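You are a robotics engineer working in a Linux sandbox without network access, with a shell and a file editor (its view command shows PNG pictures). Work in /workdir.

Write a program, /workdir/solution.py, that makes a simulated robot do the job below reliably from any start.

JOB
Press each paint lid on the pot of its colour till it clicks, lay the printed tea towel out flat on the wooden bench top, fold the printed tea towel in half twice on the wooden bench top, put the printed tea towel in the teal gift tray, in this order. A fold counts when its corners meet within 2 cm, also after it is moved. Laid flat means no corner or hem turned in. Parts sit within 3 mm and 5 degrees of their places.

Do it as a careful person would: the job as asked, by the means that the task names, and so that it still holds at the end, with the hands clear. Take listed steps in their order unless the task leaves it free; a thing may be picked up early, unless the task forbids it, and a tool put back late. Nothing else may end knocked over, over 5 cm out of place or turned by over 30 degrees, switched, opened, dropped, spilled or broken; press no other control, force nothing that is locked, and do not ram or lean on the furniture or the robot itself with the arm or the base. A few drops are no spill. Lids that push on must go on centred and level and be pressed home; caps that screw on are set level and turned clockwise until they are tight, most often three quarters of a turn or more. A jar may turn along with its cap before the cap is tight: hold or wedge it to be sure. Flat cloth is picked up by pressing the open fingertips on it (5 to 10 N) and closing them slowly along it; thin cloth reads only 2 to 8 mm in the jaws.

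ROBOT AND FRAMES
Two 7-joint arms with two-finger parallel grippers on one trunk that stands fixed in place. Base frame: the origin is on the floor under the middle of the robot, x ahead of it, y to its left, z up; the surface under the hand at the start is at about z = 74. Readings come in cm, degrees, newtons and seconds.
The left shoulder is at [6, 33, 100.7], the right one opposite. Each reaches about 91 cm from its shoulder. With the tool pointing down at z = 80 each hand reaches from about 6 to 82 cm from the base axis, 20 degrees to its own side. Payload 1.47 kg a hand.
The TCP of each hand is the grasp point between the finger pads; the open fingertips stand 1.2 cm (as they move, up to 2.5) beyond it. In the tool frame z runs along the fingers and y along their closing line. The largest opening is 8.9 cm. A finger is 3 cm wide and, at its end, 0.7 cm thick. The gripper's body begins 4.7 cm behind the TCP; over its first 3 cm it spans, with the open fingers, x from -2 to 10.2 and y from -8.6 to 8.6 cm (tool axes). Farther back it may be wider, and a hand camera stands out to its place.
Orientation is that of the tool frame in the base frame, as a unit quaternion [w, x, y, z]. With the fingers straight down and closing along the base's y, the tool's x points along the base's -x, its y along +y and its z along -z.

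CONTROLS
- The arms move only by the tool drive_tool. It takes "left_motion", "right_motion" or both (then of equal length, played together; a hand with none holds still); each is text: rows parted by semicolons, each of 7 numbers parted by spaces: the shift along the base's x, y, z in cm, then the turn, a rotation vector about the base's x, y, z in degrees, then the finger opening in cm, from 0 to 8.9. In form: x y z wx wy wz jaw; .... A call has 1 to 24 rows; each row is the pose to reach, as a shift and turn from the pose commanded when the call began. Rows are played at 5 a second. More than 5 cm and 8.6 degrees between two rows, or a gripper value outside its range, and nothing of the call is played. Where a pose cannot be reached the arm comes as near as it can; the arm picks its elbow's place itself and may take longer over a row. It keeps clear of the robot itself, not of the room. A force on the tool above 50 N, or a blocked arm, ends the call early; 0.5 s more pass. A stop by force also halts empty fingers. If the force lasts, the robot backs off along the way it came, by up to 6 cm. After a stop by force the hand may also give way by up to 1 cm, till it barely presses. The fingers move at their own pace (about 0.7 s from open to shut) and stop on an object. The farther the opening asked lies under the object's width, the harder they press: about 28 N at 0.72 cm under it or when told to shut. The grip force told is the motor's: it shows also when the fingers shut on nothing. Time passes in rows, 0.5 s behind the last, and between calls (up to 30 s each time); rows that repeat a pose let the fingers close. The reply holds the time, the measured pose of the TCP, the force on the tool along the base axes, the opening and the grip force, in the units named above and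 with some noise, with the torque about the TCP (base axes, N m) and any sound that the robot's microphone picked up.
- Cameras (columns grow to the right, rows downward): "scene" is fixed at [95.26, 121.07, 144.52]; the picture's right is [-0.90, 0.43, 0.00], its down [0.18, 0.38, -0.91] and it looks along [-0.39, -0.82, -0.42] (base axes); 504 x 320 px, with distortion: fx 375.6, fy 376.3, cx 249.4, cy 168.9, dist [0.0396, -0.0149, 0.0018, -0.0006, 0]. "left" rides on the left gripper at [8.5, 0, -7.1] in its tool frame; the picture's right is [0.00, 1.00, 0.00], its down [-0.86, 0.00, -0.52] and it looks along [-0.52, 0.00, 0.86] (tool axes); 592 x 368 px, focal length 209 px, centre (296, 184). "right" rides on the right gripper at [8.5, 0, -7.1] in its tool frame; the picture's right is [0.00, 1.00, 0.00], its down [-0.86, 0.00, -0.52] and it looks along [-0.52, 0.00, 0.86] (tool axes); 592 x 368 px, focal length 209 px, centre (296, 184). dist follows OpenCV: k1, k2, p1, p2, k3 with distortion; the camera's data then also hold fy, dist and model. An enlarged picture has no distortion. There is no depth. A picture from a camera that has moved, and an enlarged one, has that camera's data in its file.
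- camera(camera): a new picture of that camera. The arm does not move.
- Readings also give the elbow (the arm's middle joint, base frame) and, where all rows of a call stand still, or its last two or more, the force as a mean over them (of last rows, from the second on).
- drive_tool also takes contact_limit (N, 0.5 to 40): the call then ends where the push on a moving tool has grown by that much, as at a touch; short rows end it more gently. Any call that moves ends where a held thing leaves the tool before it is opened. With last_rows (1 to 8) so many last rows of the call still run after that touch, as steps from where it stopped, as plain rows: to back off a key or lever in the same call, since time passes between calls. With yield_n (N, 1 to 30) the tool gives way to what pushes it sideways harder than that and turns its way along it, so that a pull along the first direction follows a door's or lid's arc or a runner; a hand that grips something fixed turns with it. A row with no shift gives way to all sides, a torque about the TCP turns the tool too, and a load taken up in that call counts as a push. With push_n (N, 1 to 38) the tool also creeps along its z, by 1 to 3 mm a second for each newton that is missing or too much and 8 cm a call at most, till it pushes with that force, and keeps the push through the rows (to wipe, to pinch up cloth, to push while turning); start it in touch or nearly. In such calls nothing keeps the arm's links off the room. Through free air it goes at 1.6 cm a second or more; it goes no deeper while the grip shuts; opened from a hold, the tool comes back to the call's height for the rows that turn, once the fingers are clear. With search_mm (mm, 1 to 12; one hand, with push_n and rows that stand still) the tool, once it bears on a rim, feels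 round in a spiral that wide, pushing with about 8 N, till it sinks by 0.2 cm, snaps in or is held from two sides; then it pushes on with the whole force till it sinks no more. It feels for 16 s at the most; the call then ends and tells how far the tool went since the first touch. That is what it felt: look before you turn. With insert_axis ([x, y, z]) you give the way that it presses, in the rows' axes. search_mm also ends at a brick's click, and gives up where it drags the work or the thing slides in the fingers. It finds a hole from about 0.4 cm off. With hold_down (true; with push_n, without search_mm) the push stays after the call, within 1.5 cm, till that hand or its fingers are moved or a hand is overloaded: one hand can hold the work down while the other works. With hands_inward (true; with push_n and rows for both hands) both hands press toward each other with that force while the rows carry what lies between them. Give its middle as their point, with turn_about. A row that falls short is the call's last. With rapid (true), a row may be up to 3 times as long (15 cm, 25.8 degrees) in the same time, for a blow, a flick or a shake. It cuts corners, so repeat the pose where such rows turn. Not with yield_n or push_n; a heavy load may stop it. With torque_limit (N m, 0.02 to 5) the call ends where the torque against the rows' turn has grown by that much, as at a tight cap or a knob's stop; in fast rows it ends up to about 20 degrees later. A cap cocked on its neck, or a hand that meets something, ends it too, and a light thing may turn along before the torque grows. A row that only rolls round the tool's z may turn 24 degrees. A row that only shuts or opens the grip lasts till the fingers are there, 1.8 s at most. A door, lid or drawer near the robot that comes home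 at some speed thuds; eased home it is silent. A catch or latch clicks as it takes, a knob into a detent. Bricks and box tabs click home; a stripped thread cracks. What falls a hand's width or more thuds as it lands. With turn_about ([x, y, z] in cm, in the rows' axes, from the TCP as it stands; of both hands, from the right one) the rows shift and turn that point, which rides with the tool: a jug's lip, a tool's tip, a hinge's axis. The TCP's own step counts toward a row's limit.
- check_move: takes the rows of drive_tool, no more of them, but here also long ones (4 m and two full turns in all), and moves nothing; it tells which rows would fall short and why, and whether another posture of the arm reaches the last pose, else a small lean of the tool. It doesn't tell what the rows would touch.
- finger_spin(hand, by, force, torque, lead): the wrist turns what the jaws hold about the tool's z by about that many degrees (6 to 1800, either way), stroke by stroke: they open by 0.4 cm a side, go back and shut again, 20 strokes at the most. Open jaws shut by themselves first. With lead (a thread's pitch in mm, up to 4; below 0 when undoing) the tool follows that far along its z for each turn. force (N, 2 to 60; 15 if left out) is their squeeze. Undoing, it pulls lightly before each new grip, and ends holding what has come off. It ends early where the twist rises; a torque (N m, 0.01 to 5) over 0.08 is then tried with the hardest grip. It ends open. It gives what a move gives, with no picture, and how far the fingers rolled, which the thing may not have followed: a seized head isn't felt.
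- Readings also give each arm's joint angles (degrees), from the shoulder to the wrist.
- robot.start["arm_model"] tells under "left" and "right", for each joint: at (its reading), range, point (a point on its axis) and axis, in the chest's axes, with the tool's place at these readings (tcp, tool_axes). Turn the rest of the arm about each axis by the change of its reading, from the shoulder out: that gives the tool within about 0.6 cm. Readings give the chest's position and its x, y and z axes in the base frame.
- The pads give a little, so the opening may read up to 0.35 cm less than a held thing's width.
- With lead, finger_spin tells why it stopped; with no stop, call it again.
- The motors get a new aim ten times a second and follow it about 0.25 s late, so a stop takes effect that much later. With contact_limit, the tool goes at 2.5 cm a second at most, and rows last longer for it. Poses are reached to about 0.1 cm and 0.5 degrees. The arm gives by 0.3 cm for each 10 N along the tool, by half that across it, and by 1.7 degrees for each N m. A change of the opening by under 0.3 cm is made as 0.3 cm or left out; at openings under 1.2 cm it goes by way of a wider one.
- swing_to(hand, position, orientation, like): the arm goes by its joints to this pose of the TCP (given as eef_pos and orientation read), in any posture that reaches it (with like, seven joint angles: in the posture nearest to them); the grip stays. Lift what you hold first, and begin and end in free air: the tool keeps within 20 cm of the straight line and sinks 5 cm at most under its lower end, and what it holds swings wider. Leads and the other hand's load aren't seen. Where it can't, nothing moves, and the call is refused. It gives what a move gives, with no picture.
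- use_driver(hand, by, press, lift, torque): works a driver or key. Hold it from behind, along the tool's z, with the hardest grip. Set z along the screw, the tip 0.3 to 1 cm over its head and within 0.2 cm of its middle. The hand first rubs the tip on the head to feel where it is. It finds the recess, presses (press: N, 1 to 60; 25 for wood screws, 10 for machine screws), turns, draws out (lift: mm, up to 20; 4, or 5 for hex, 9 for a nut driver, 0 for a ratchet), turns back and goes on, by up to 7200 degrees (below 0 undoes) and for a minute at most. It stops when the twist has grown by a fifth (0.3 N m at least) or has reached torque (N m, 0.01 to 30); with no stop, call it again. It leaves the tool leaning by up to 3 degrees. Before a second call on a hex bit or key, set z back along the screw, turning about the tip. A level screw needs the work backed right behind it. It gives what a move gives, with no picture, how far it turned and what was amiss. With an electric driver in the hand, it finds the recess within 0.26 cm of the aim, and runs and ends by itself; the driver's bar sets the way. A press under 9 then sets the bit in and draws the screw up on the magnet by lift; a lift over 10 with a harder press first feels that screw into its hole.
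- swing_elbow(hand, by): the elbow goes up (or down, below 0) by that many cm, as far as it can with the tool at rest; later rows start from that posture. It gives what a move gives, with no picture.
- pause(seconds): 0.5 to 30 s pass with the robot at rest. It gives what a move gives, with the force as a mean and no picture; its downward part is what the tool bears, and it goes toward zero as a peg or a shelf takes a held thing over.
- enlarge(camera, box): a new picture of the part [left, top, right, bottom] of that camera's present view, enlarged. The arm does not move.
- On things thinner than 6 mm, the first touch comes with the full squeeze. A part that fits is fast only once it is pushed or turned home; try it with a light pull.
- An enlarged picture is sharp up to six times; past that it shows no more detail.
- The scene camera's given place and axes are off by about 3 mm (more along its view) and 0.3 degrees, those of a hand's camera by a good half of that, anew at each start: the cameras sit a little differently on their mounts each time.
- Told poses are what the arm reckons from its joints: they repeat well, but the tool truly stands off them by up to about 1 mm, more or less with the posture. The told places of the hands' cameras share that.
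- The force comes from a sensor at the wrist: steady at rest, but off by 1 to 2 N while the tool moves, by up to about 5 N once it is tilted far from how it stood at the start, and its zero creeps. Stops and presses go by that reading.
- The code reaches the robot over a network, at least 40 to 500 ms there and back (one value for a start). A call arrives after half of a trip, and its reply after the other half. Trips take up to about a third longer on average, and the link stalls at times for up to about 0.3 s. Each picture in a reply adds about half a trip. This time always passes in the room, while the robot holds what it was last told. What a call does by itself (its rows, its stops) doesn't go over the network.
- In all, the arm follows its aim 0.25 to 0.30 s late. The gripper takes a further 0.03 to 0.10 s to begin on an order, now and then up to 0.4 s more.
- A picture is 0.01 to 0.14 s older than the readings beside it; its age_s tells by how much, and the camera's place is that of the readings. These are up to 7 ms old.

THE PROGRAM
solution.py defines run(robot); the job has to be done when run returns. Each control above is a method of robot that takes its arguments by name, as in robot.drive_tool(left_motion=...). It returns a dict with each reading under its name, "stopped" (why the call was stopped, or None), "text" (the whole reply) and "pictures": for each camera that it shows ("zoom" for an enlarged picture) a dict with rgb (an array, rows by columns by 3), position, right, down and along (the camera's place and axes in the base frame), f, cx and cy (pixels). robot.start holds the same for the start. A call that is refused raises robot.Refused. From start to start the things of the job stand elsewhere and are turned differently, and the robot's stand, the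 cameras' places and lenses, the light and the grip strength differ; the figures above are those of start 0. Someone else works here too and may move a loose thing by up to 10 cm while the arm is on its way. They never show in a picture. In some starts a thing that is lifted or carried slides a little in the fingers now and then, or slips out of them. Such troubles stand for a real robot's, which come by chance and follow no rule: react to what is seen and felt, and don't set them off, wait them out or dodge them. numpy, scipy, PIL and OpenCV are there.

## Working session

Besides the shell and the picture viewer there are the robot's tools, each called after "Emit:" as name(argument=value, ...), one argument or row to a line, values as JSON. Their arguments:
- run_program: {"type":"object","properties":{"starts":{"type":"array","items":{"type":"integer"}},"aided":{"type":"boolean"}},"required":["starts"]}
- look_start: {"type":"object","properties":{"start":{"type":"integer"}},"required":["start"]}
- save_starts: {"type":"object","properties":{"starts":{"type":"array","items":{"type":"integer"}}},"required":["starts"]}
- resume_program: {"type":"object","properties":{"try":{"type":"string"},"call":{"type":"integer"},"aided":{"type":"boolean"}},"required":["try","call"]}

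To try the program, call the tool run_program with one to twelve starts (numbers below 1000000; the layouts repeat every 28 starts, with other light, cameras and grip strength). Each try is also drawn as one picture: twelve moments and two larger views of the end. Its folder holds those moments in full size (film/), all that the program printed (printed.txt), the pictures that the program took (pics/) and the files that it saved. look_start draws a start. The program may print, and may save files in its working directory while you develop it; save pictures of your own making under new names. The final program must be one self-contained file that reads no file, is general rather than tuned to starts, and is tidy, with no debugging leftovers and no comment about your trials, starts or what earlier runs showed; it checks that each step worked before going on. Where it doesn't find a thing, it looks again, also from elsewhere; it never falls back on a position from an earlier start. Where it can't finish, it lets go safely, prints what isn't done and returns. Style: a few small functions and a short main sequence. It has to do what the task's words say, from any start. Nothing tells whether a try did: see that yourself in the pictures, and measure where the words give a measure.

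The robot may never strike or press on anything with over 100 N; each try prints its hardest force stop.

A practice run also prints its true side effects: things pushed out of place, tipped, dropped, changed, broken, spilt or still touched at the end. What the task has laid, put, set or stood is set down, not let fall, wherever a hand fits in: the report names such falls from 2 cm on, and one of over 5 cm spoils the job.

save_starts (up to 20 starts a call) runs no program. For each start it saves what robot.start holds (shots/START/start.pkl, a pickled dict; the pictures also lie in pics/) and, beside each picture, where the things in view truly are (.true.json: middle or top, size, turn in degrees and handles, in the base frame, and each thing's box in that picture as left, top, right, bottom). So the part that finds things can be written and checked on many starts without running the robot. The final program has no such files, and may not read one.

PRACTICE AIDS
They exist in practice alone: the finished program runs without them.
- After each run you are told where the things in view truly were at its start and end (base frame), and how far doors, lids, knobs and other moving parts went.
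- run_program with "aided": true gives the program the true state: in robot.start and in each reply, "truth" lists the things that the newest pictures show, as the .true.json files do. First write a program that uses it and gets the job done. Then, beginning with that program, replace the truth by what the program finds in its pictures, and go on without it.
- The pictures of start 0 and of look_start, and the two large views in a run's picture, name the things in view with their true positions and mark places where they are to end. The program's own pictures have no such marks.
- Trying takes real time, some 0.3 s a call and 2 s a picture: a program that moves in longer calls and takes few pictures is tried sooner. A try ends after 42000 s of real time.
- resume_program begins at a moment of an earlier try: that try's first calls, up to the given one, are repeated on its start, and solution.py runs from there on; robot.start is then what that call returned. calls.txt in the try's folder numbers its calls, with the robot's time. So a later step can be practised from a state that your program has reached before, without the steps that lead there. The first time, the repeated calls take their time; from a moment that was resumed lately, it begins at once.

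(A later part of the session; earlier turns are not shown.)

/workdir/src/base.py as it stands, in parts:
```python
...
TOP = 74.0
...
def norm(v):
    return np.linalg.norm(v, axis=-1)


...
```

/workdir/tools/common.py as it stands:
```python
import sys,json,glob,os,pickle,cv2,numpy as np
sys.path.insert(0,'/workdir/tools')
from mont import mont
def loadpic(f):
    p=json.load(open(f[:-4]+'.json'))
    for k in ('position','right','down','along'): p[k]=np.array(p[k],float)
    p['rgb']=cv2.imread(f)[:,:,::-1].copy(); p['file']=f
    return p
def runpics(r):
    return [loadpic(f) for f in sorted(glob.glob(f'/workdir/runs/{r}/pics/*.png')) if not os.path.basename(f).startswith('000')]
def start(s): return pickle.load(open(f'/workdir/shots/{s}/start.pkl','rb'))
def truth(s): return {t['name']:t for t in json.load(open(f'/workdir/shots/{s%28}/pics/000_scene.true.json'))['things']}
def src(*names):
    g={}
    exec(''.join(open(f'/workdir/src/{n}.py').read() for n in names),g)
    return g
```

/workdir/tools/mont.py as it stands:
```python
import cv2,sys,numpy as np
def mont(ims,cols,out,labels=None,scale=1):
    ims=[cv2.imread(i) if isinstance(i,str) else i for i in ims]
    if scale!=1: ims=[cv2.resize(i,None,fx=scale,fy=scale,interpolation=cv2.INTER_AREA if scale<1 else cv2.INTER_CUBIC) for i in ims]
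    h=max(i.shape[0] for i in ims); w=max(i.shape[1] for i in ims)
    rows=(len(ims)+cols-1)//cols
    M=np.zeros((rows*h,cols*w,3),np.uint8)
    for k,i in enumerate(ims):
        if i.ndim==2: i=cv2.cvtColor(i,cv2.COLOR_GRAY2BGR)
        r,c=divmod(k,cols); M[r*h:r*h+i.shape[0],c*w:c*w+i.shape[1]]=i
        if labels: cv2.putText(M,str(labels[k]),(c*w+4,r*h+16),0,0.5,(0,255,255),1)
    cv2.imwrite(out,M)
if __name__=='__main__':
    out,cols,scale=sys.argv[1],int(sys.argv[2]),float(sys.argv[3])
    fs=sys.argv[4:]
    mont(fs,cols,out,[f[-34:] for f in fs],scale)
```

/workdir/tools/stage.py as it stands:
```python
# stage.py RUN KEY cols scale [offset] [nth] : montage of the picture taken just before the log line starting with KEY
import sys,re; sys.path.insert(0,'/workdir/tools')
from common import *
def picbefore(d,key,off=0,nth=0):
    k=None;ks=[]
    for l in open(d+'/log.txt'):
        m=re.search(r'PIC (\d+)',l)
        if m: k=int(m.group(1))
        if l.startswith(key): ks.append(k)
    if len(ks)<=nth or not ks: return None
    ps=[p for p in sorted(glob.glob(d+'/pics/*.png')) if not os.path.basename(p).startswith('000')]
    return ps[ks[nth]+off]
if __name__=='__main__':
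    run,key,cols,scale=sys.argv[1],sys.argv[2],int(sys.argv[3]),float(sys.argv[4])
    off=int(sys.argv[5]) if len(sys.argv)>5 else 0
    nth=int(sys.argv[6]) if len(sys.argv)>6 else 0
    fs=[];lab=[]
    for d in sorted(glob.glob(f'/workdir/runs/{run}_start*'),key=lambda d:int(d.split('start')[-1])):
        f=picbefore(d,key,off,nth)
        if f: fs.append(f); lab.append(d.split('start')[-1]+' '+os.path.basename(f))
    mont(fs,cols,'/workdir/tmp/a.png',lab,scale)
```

View /workdir/tmp/a.png

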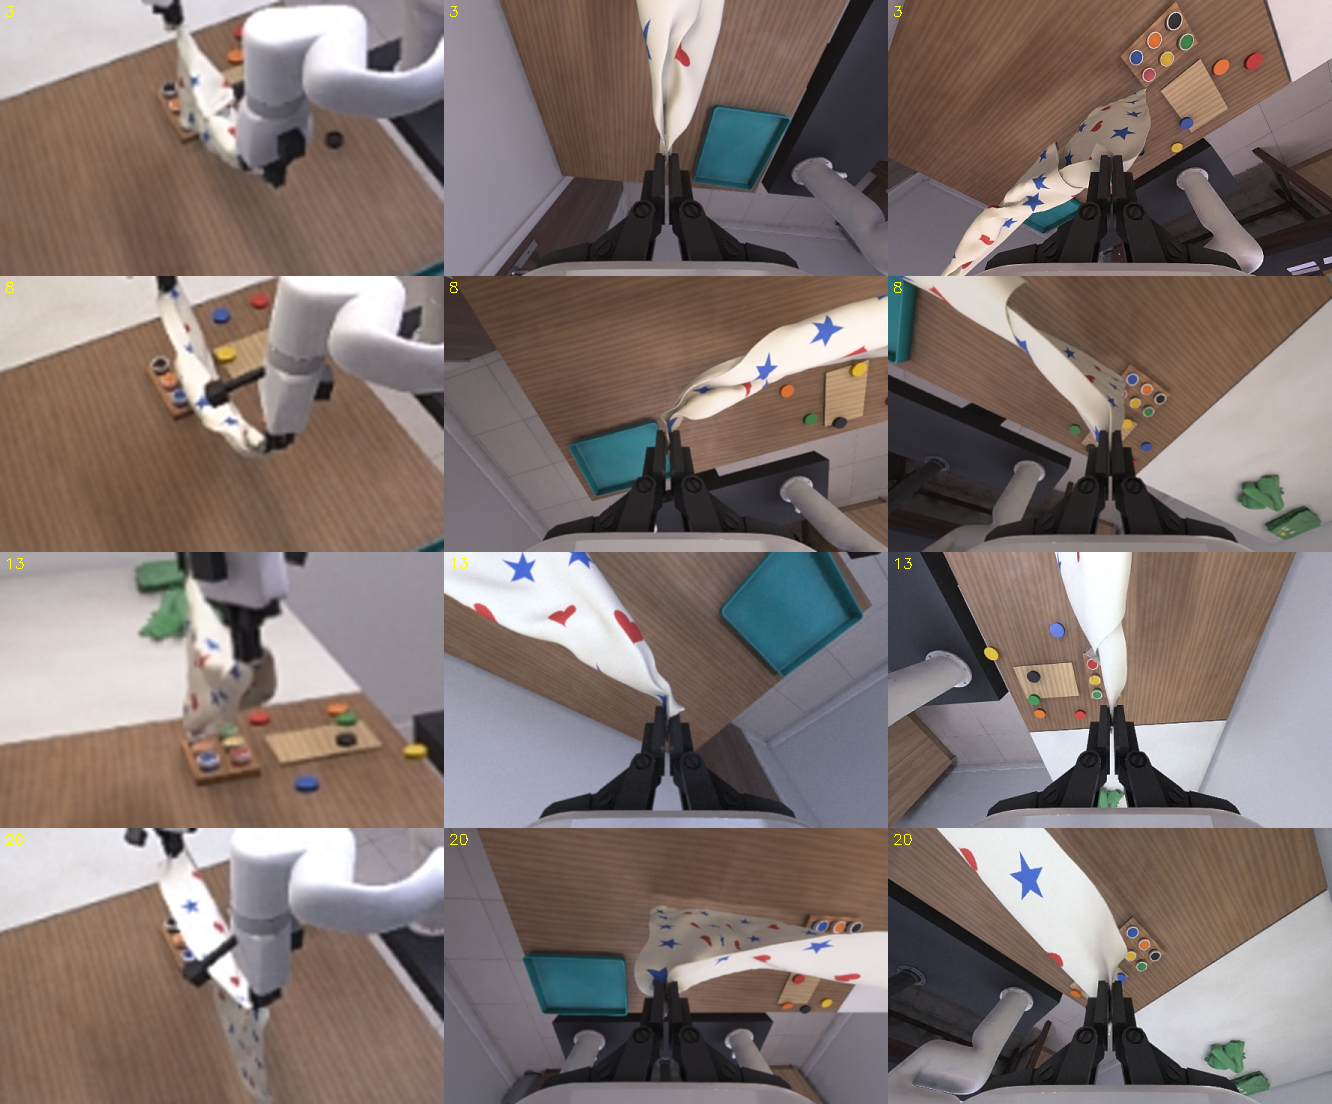

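View /workdir/tmp/b.png

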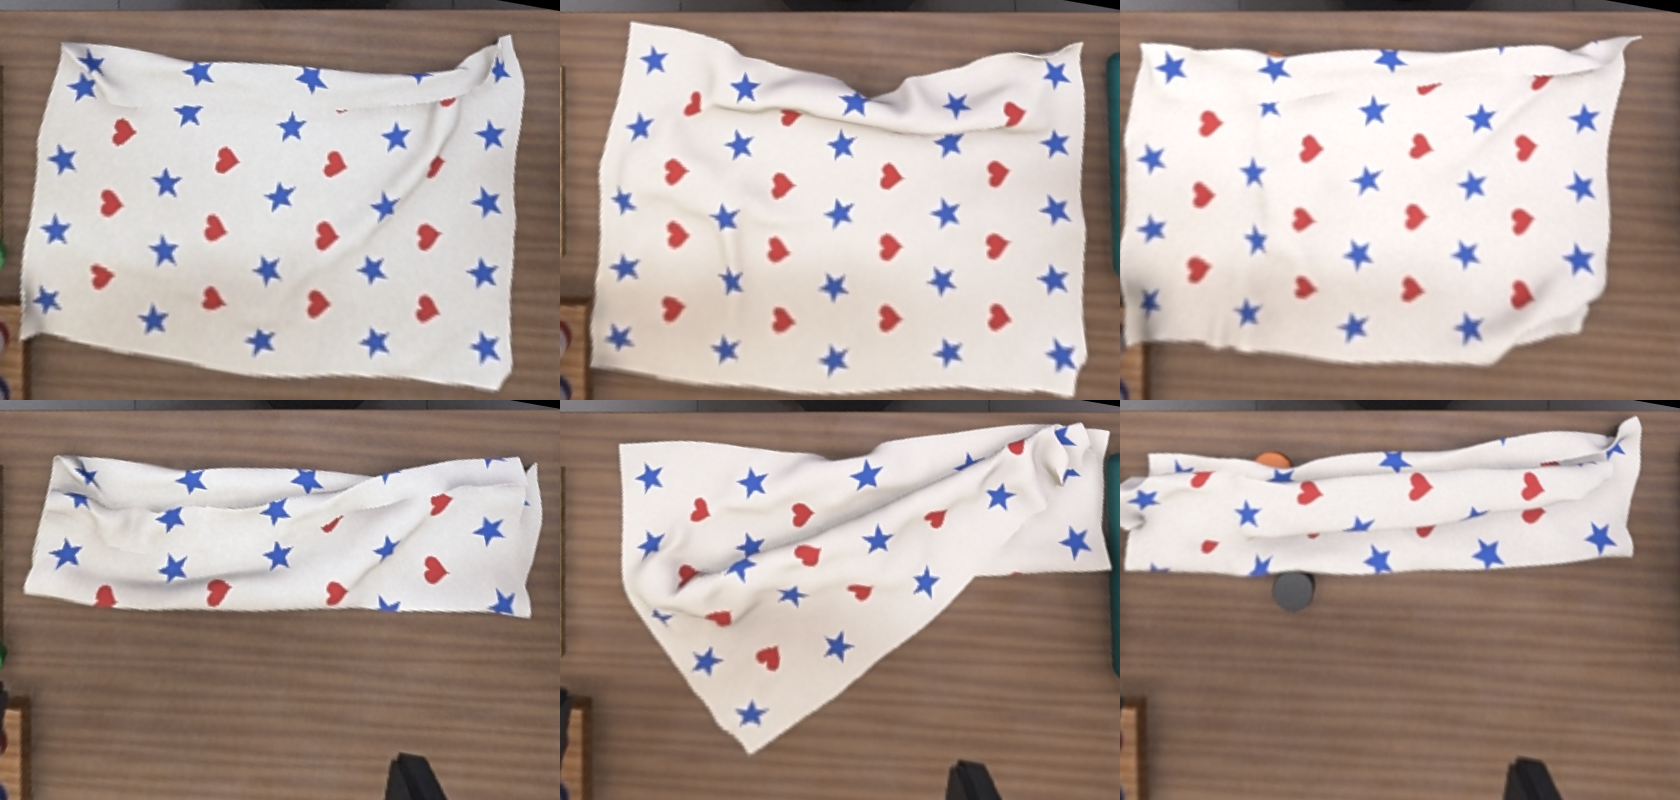

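```bash
cd /workdir
cat > tmp/v.py <<'E'
import sys; sys.path.insert(0,'tools')
from common import *
from stage import picbefore
from scipy import ndimage as ni
g=src('base','geom')
for s in (20,12,5):
    p=loadpic(picbefore(f'runs/006_start{s}','FLAT')); t=truth(s)['wooden bench top']['top']
    X,Y=np.meshgrid(t[0]-42+np.arange(400)*.1,t[1]-31+np.arange(560)*.1,indexing='ij')
    im=g['sample'](p['rgb'],g['project'](p,np.dstack([X,Y,X*0+74.2]))).astype(float)
    l,n=ni.label(im[...,2]>im[...,0]*1.15); c=np.array(ni.center_of_mass(l>0,l,range(1,n+1)))/10
    d=np.linalg.norm(c[:,None]-c[None],axis=2)
    print(np.percentile(d[(d>6)&(d<8)],[25,50,75]),np.percentile(d[(d>9.8)&(d<11.4)],[25,50,75]),np.median(np.bincount(l.ravel())[1:])/100)
ims=[]
for s in (20,8,5):
    for off in (-2,-1): ims.append(cv2.imread(picbefore(f'runs/006_start{s}','FOLD1',off))[60:320,130:460])
    ims.append(cv2.imread(picbefore(f'runs/006_start{s}','FOLD2',-2))[60:320,130:460])
mont(ims,3,'tmp/a.png')
E
python3 tmp/v.py; awk '/^FLAT/{f=1} f' runs/006_start20/log.txt | grep -v '^F\|^TRAY' | sed -E 's/ j7=[-0-9]+//g; s/, [-0-9.]+, [-0-9.]+\] F/] F/g; s/,//g' | cut -c1-150 | head -22
```

```text
[6.80041359 7.04577497 7.433338  ] [10.30927391 10.61075833 10.93048674] 3.69
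[6.78885101 6.9956984  7.33470011] [10.37902542 10.76408106 11.11148663] 3.55
[6.78781313 7.04787121 7.31949873] [10.4474892  10.66922914 10.86914535] 3.61
#50 [1442] t=127.2  l n=18 [56.06 4.38 74.05 84.0] F[-0.6 0.5 2.7] w4.51 | r n=18 [50.69 -38.49 74.05 264.25] F[-0.7 0.3 2.4] w4.51 |   
#51 [1518] t=134.1  l n=3 [56.0 4.29 74.19 83.84] F[-2.0 0.0 4.9] w0.29 | r n=3 [50.84 -38.42 74.19 264.25] F[0.1 0.8 6.2] w0.99 |   
#52 [1521] PIC 16 left [[26.4 9.6 76.3] [57.7 6.8 74.1] [50.8 -40.5 75.3] [28.9 -36.5 74.2]] 0.82 77.1
#53 [1525] PIC 17 right [[26.4 9.6 76.3] [57.7 6.8 74.1] [50.8 -40.5 75.3] [28.9 -36.5 74.2]] 0.82 77.1
#54 [1539] t=135.9  l n=3 [55.93 4.38 76.92 83.84] F[-0.7 -0.2 0.1] w0.29 | r n=3 [50.66 -38.47 76.93 264.16] F[0.1 0.2 -0.3] w0.96 |   
#55 [1581] t=140.0  l n=17 [26.0 5.09 75.22 84.32] F[-0.7 -0.2 0.1] w0.29 | r n=17 [29.84 -33.9 75.2 264.09] F[-0.2 0.2 0.0] w0.96 |   
#56 [1583] PIC 18 right [[26.3 9.7 74.1] [27.8 7.5 75.1] [29.7 -36.5 76.5] [28.8 -36.8 74.2]] 0.39 77.4
#57 [1597] t=141.7  l n=2 [25.99 5.09 75.25 84.25] F[-0.5 -0.1 0.1] w3.97 | r n=2 [29.85 -33.9 75.23 264.09] F[0.0 0.0 -0.2] w3.90 |   
#58 [1608] t=143.8  l n=7 [25.01 13.16 100.18 84.16] F[-0.2 -0.3 0.1] w3.97 | r n=7 [28.83 -41.86 100.22 264.09] F[0.2 0.6 -0.2] w3.90 |   
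#59 [1615] t=146.7  r n=11 [30.4 -19.89 100.06 350.02] F[0.1 0.2 -0.2] w8.90 |   
#60 [1616] PIC 19 right [[26.6 9.6 74.6] [28.6 7.7 75.9] [31.0 -38.2 75.2] [29.1 -37.2 74.3]] 0.4 76.8
#61 [1623] t=150.0  l n=12 [34.25 35.21 99.99 180.11] F[0.1 -0.5 -0.2] w3.97 |   
#62 [1636] t=155.5  r n=24 [37.2 -36.21 75.91 174.16] F[-0.2 0.2 -0.3] w4.48 |   
#63 [1649] t=157.2  r n=3 [37.32 -36.16 74.19 174.27] F[-0.2 0.2 1.3] w4.48 |   
#64 [1678] t=159.8  r n=3 [37.34 -36.11 74.29 174.27] F[-1.9 1.6 8.4] w0.32 |   
#65 [1682] PIC 20 right [[27.3 8.7 75.7] [29.1 6.4 76.1] [33.5 -40.3 76.8] [30.3 -38.4 74.3]] 0.39 76.9
#66 [1699] t=161.3  r n=3 [37.22 -36.16 77.13 174.27] F[-0.1 0.6 0.0] w0.32 |   
#67 [1787] t=166.8  r n=24 [34.36 5.79 75.62 174.27] F[-0.6 0.3 2.4] w0.32 |   
#68 [1790] PIC 21 right [[27.2 8.6 75.1] [29.1 6.5 75.5] [32.7 3.6 78.9] [34.9 -0.3 74.7]] 0.2 79.7
#69 [1807] t=168.7  r n=2 [34.36 5.7 75.59 174.27] F[0.2 0.5 0.1] w4.00 |   
#70 [1817] t=170.0  r n=3 [34.3 6.7 85.5 174.27] F[0.4 0.5 -0.2] w4.00 |   
#71 [1833] t=175.1  r n=22 [30.34 -9.86 98.03 349.9] F[0.1 0.3 -0.3] w8.90 |   
```

View /workdir/tmp/a.png

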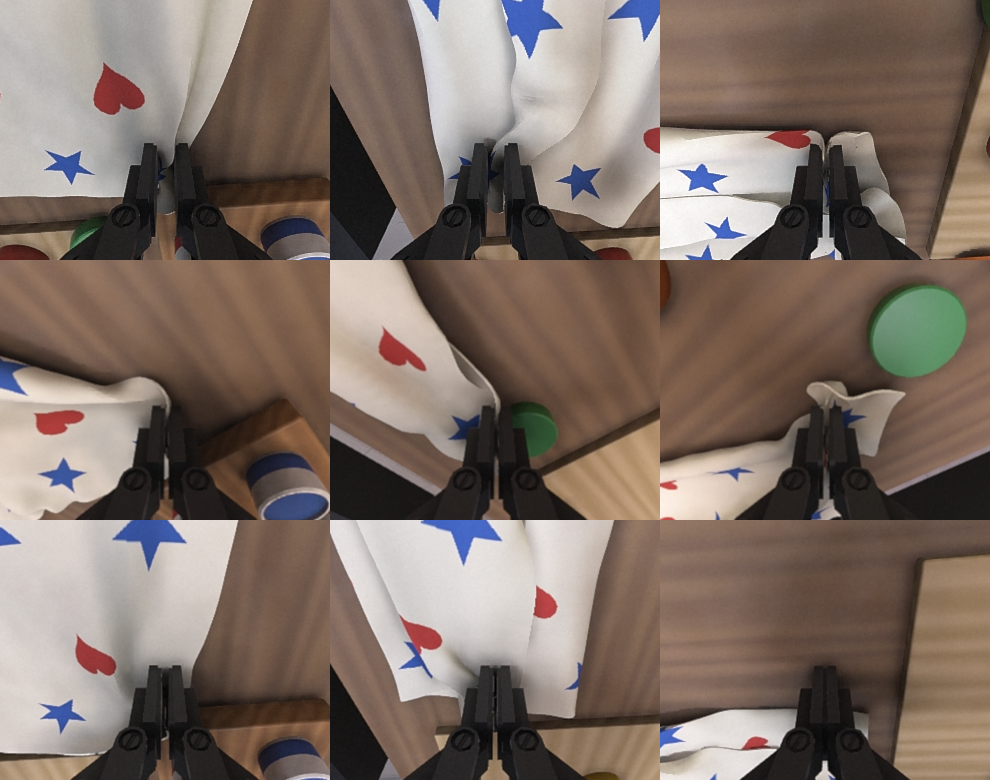

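```bash
cd /workdir
cat > tmp/v.py <<'E'
import sys; sys.path.insert(0,'tools')
from common import *
from scipy.optimize import minimize
g=src('base','geom')
p=loadpic('runs/003_start0/pics/003_zoom.png'); p2=loadpic('runs/003_start0/pics/002_right.png')
a=np.linspace(0,2*np.pi,90)
def prof(p,c,rs):
    P=np.dstack([c[0]+rs[:,None]*np.cos(a),c[1]+rs[:,None]*np.sin(a),np.zeros((len(rs),90))+78.2])
    return g['sample'](p['rgb'].min(2).astype(np.float32),g['project'](p,P)).mean(1)
for q,cs in ((p,[(57.7,-49),(57.7,-43.8),(57.7,-38.6)]),(p2,[(x,y) for x in (57.7,62.9) for y in (-49,-43.8,-38.6)])):
  for c in cs:
    r=minimize(lambda v:-prof(q,v,v[2]+np.array([-.1,-.05,0,.05,.1])).mean(),[*c,1.7],method='Nelder-Mead',options=dict(initial_simplex=np.array([*c,1.7])+np.vstack([np.zeros(3),np.eye(3)*.15])))
    print(r.x.round(3))
print(dict(zip(np.arange(1.4,2.0,.04).round(2).tolist(),prof(p,[57.7,-43.8],np.arange(1.4,2,.04)).round().tolist())))
E
python3 tmp/v.py
```

```text
[ 57.779 -49.068   1.582]
[ 57.769 -43.708   1.579]
[ 57.768 -38.353   1.58 ]
[ 57.781 -49.069   1.571]
[ 57.775 -43.706   1.584]
[ 57.771 -38.338   1.575]
[ 63.153 -49.061   1.573]
[ 63.145 -43.704   1.584]
[ 63.142 -38.341   1.573]
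{1.4: 94.0, 1.44: 110.0, 1.48: 122.0, 1.52: 133.0, 1.56: 146.0, 1.6: 155.0, 1.64: 151.0, 1.68: 138.0, 1.72: 123.0, 1.76: 105.0, 1.8: 87.0, 1.84: 79.0, 1.88: 76.0, 1.92: 73.0, 1.96: 71.0, 2.0: 66.0}
```

```bash
cd /workdir && ls . src tools runs && cat src/base.py src/geom.py src/dev.py
```

```text
.:
pics
runs
shots
solution.py
src
start0
tmp
tools
truth000.json
truth001.json
truth002.json
truth003.json
truth004.json
truth005.json
truth006.json
truth007.json
truth008.json
truth009.json
truth010.json
truth011.json
truth012.json
truth013.json
truth014.json
truth015.json
truth016.json
truth017.json
truth018.json
truth019.json
truth020.json
truth021.json
truth022.json
truth023.json
truth024.json

runs:
003_start0
004_start0
004_start3
004_start5
005_start0
005_start12
005_start13
005_start15
005_start17
005_start18
005_start20
005_start21
005_start25
005_start3
005_start5
005_start8
006_start0
006_start12
006_start13
006_start15
006_start17
006_start18
006_start20
006_start21
006_start25
006_start3
006_start5
006_start8

src:
base.py
dev.py
e1.py
e2.py
e3.py
e4.py
geom.py

tools:
common.py
fake.py
mont.py
pv.py
stage.py
summ.py
import cv2
import numpy as np
from scipy.spatial.transform import Rotation as Rot

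HANDS = ("left", "right")
OTHER = {"left": "right", "right": "left"}
SIDE = {"left": 1.0, "right": -1.0}
SHOULDER = {"left": np.array([6.0, 33.0, 100.7]), "right": np.array([6.0, -33.0, 100.7])}
OPEN = 8.9
TOP = 74.0
TIP = 2.45
DOWN = Rot.from_matrix(np.diag([-1.0, 1.0, -1.0]))


def vec(*a):
    return np.array(a, float)


def norm(v):
    return np.linalg.norm(v, axis=-1)


def unit(v):
    return v / max(norm(v), 1e-9)


def heading(v):
    return np.degrees(np.arctan2(v[1], v[0]))


def toward(angle):
    return vec(np.cos(np.radians(angle)), np.sin(np.radians(angle)))


def nearest_turn(angle, near, period=360):
    return near + (angle - near + period / 2) % period - period / 2


def tip_length(jaw):
    """How far the fingertips stand beyond the TCP at this opening."""
    return np.sqrt(5.5 ** 2 - (jaw / 2 - 0.9) ** 2) - 3.0


def pose(xy, z, yaw=180.0, lean=(0.0, 0.0)):
    """Fingertip place, turn about the tool and the lean of the fingers (degrees toward base x and y)."""
    return vec(xy[0], xy[1], z, yaw, lean[0], lean[1])


def rotation(p):
    return Rot.from_rotvec([p[5], -p[4], 0], degrees=True) * Rot.from_euler("z", p[3], degrees=True) * DOWN


def pointing(p):
    tilt = np.radians(norm(p[4:]))
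    return vec(*(unit(p[4:]) * np.sin(tilt)), -np.cos(tilt))


def tcp(p):
    return p[:3] - TIP * pointing(p)


def stretch(hand, p):
    """Distance from shoulder to wrist; the straight arm spans 64.9 cm."""
    z = pointing(p)
    v = p[:3] - (24.7 + TIP) * z - SHOULDER[hand]
    return np.hypot(v @ z, norm(v - (v @ z) * z) - 7.6)


def reachable(hand, p, limit=62.5):
    """The pose, leaning away from the shoulder as far as it takes to reach it."""
    p = p.copy()
    out = unit(p[:2] - SHOULDER[hand][:2])
    for _ in range(40):
        if stretch(hand, p) <= limit:
            break
        p[4:] += 2 * out
    return p


class Bot:
    def __init__(self, robot):
        self.robot = robot
        self.state = robot.start
        self.jaw = {h: min(OPEN, robot.start[h + "_width"]) if robot.start[h + "_finger_force"] < 3 else 0.0 for h in HANDS}

    def pose(self, h):
        w, x, y, z = self.state[h + "_orientation"]
        turn = Rot.from_quat([x, y, z, w])
        z = turn.apply([0, 0, 1])
        lean = unit(z[:2]) * np.degrees(np.arccos(np.clip(-z[2], -1, 1)))
        ahead = (Rot.from_rotvec([lean[1], -lean[0], 0], degrees=True).inv() * turn).apply([-1, 0, 0])
        tip = vec(*self.state[h + "_eef_pos"]) + TIP * z
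        wound = 180 + SIDE[h] * self.state[h + "_joint angles"][6] + heading(tip - SHOULDER[h])
        return pose(tip, tip[2], nearest_turn(heading(ahead), wound), lean)

    def force(self, h):
        return vec(*self.state[h + "_wrist_force"])

    def width(self, h):
        return self.state[h + "_width"]

    def play(self, rows, **options):
        text = {h + "_motion": "; ".join(" ".join("%.3f" % v for v in r) for r in rs) for h, rs in rows.items()}
        self.state = self.robot.drive_tool(**text, **options)
        self.jaw.update({h: rs[-1][6] for h, rs in rows.items()})
        return self.state

    def follow(self, paths, jaw=None, step=4.5, turn=8.0, **options):
        """Move the hands together through their lists of poses."""
        dense = {h: [self.pose(h)] for h in paths}
        count = 0
        for goals in zip(*paths.values()):
            legs = {h: (dense[h][-1], g) for h, g in zip(paths, goals)}
            n = int(max(max(norm(b[:3] - a[:3]) / step, norm(tcp(b) - tcp(a)) / 4.7, norm(b[3:] - a[3:]) / turn) for a, b in legs.values())) + 1
            while max((rotation(a + (b - a) * (i + 1) / n) * rotation(a + (b - a) * i / n).inv()).magnitude() for a, b in legs.values() for i in (0, n - 1)) > np.radians(turn + 0.4):
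                n += 1
            for h, (a, b) in legs.items():
                dense[h] += [a + (b - a) * i / n for i in range(1, n + 1)]
            count += n
        jaws = jaw if isinstance(jaw, dict) else dict.fromkeys(paths, jaw)
        for first in range(0, count, 24):
            rows = {}
            for h, ps in dense.items():
                j = self.jaw[h] if jaws.get(h) is None else jaws[h]
                rows[h] = [[*(tcp(p) - tcp(ps[first])), *(rotation(p) * rotation(ps[first]).inv()).as_rotvec(degrees=True), j] for p in ps[first + 1:first + 25]]
            if self.play(rows, **options)["stopped"]:
                break
        return self.state

    def go(self, h, *poses, **kw):
        return self.follow({h: poses}, **kw)

    def fingers(self, hands, *jaws, **options):
        return self.play({h: [[0, 0, 0, 0, 0, 0, j] for j in jaws] for h in hands}, **options)

    def look(self, cam, box=None):
        if box is None:
            return self.robot.camera(camera=cam)["pictures"][cam]
        return self.robot.enlarge(camera=cam, box=[int(round(b)) for b in box])["pictures"]["zoom"]


def project(pic, points):
    d = np.asarray(points, np.float32) - np.float32(pic["position"])
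    depth = np.maximum(d @ np.float32(pic["along"]), 1e-3)
    return np.stack([pic["cx"] + pic["f"] * (d @ np.float32(pic["right"])) / depth,
                     pic["cy"] + pic["f"] * (d @ np.float32(pic["down"])) / depth], -1) - 0.5


def locate(pic, pixels, z):
    """Where the rays of these pixels meet the level plane at height z."""
    px = np.asarray(pixels, float) + 0.5
    ray = (pic["along"] + (px[..., :1] - pic["cx"]) / pic["f"] * pic["right"]
           + (px[..., 1:] - pic["cy"]) / pic["f"] * pic["down"])
    return pic["position"] + ray * (z - pic["position"][2]) / np.minimum(ray[..., 2:], -1e-3)


def sample(image, pixels):
    px = np.float32(pixels)
    return cv2.remap(image, px[..., 0], px[..., 1], cv2.INTER_LINEAR)


import os as _os, time as _time, json as _json, traceback as _tb
try:
    START = int(_os.getcwd().split("start")[-1].split("_")[0])
except ValueError:
    START = -1
TRUTH = {}


def log(*a):
    a = [np.round(x, 2).tolist() if isinstance(x, (np.ndarray, float, np.floating)) else x for x in a]
    if START < 0:
        print(*a)
        return
    with open("log.txt", "a") as f:
        print(*a, file=f)


class Spy:
    """Logs every call."""
    def __init__(self, robot):
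        self._r = robot
        self.start = robot.start
        self.n = 0
        self.k = 0
        self.t0 = _time.time()
        TRUTH.update({t["name"]: t for t in robot.start.get("truth", [])})
        self.Refused = robot.Refused

    def __getattr__(self, name):
        f = getattr(self._r, name)

        def call(**kw):
            try:
                rep = f(**kw)
            except Exception as e:
                log("EXC", name, kw, repr(e))
                raise
            self.n += 1
            TRUTH.update({t["name"]: t for t in rep.get("truth", [])})
            head = "#%d [%.0f]" % (self.n, _time.time() - self.t0)
            if name in ("camera", "enlarge"):
                tw = {t["name"]: t for t in rep.get("truth", [])}.get("printed tea towel", {})
                log(head, "PIC", self.k, *kw.values(), tw.get("own_corners", ""), tw.get("lies_open", ""), tw.get("top_z", ""))
                if "truth" in rep:
                    _json.dump(rep["truth"], open("truth%03d.json" % self.k, "w"))
                self.k += 1
            elif "time_s" in rep:
                b = Bot.__new__(Bot); b.state = rep
                hs = [h for h in HANDS if h + "_motion" in kw or kw.get("hand") == h]
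                known = ("eef_pos", "orientation", "wrist_force", "ft_torque", "width", "finger_force", "joint angles", "elbow", "mean force", "joints allow")
                extra = [l for l in rep["text"].split("\n") if not l.startswith(("chest", "time_s", "stopped")) and not any(k in l.split(":")[0] for k in known)]
                log(head, "t=%.1f" % rep["time_s"], "" if name == "drive_tool" else name,
                    *["%s n=%d %s F%s w%.2f j7=%d |" % (h[0], kw.get(h + "_motion", "").count(";") + 1, np.round(b.pose(h), 2).tolist(), b.force(h).tolist(), b.width(h), rep[h + "_joint angles"][6]) for h in hs],
                    {k: v for k, v in kw.items() if "motion" not in k} or "", (rep["stopped"] or "")[:160], extra or "")
            return rep
        return call
```

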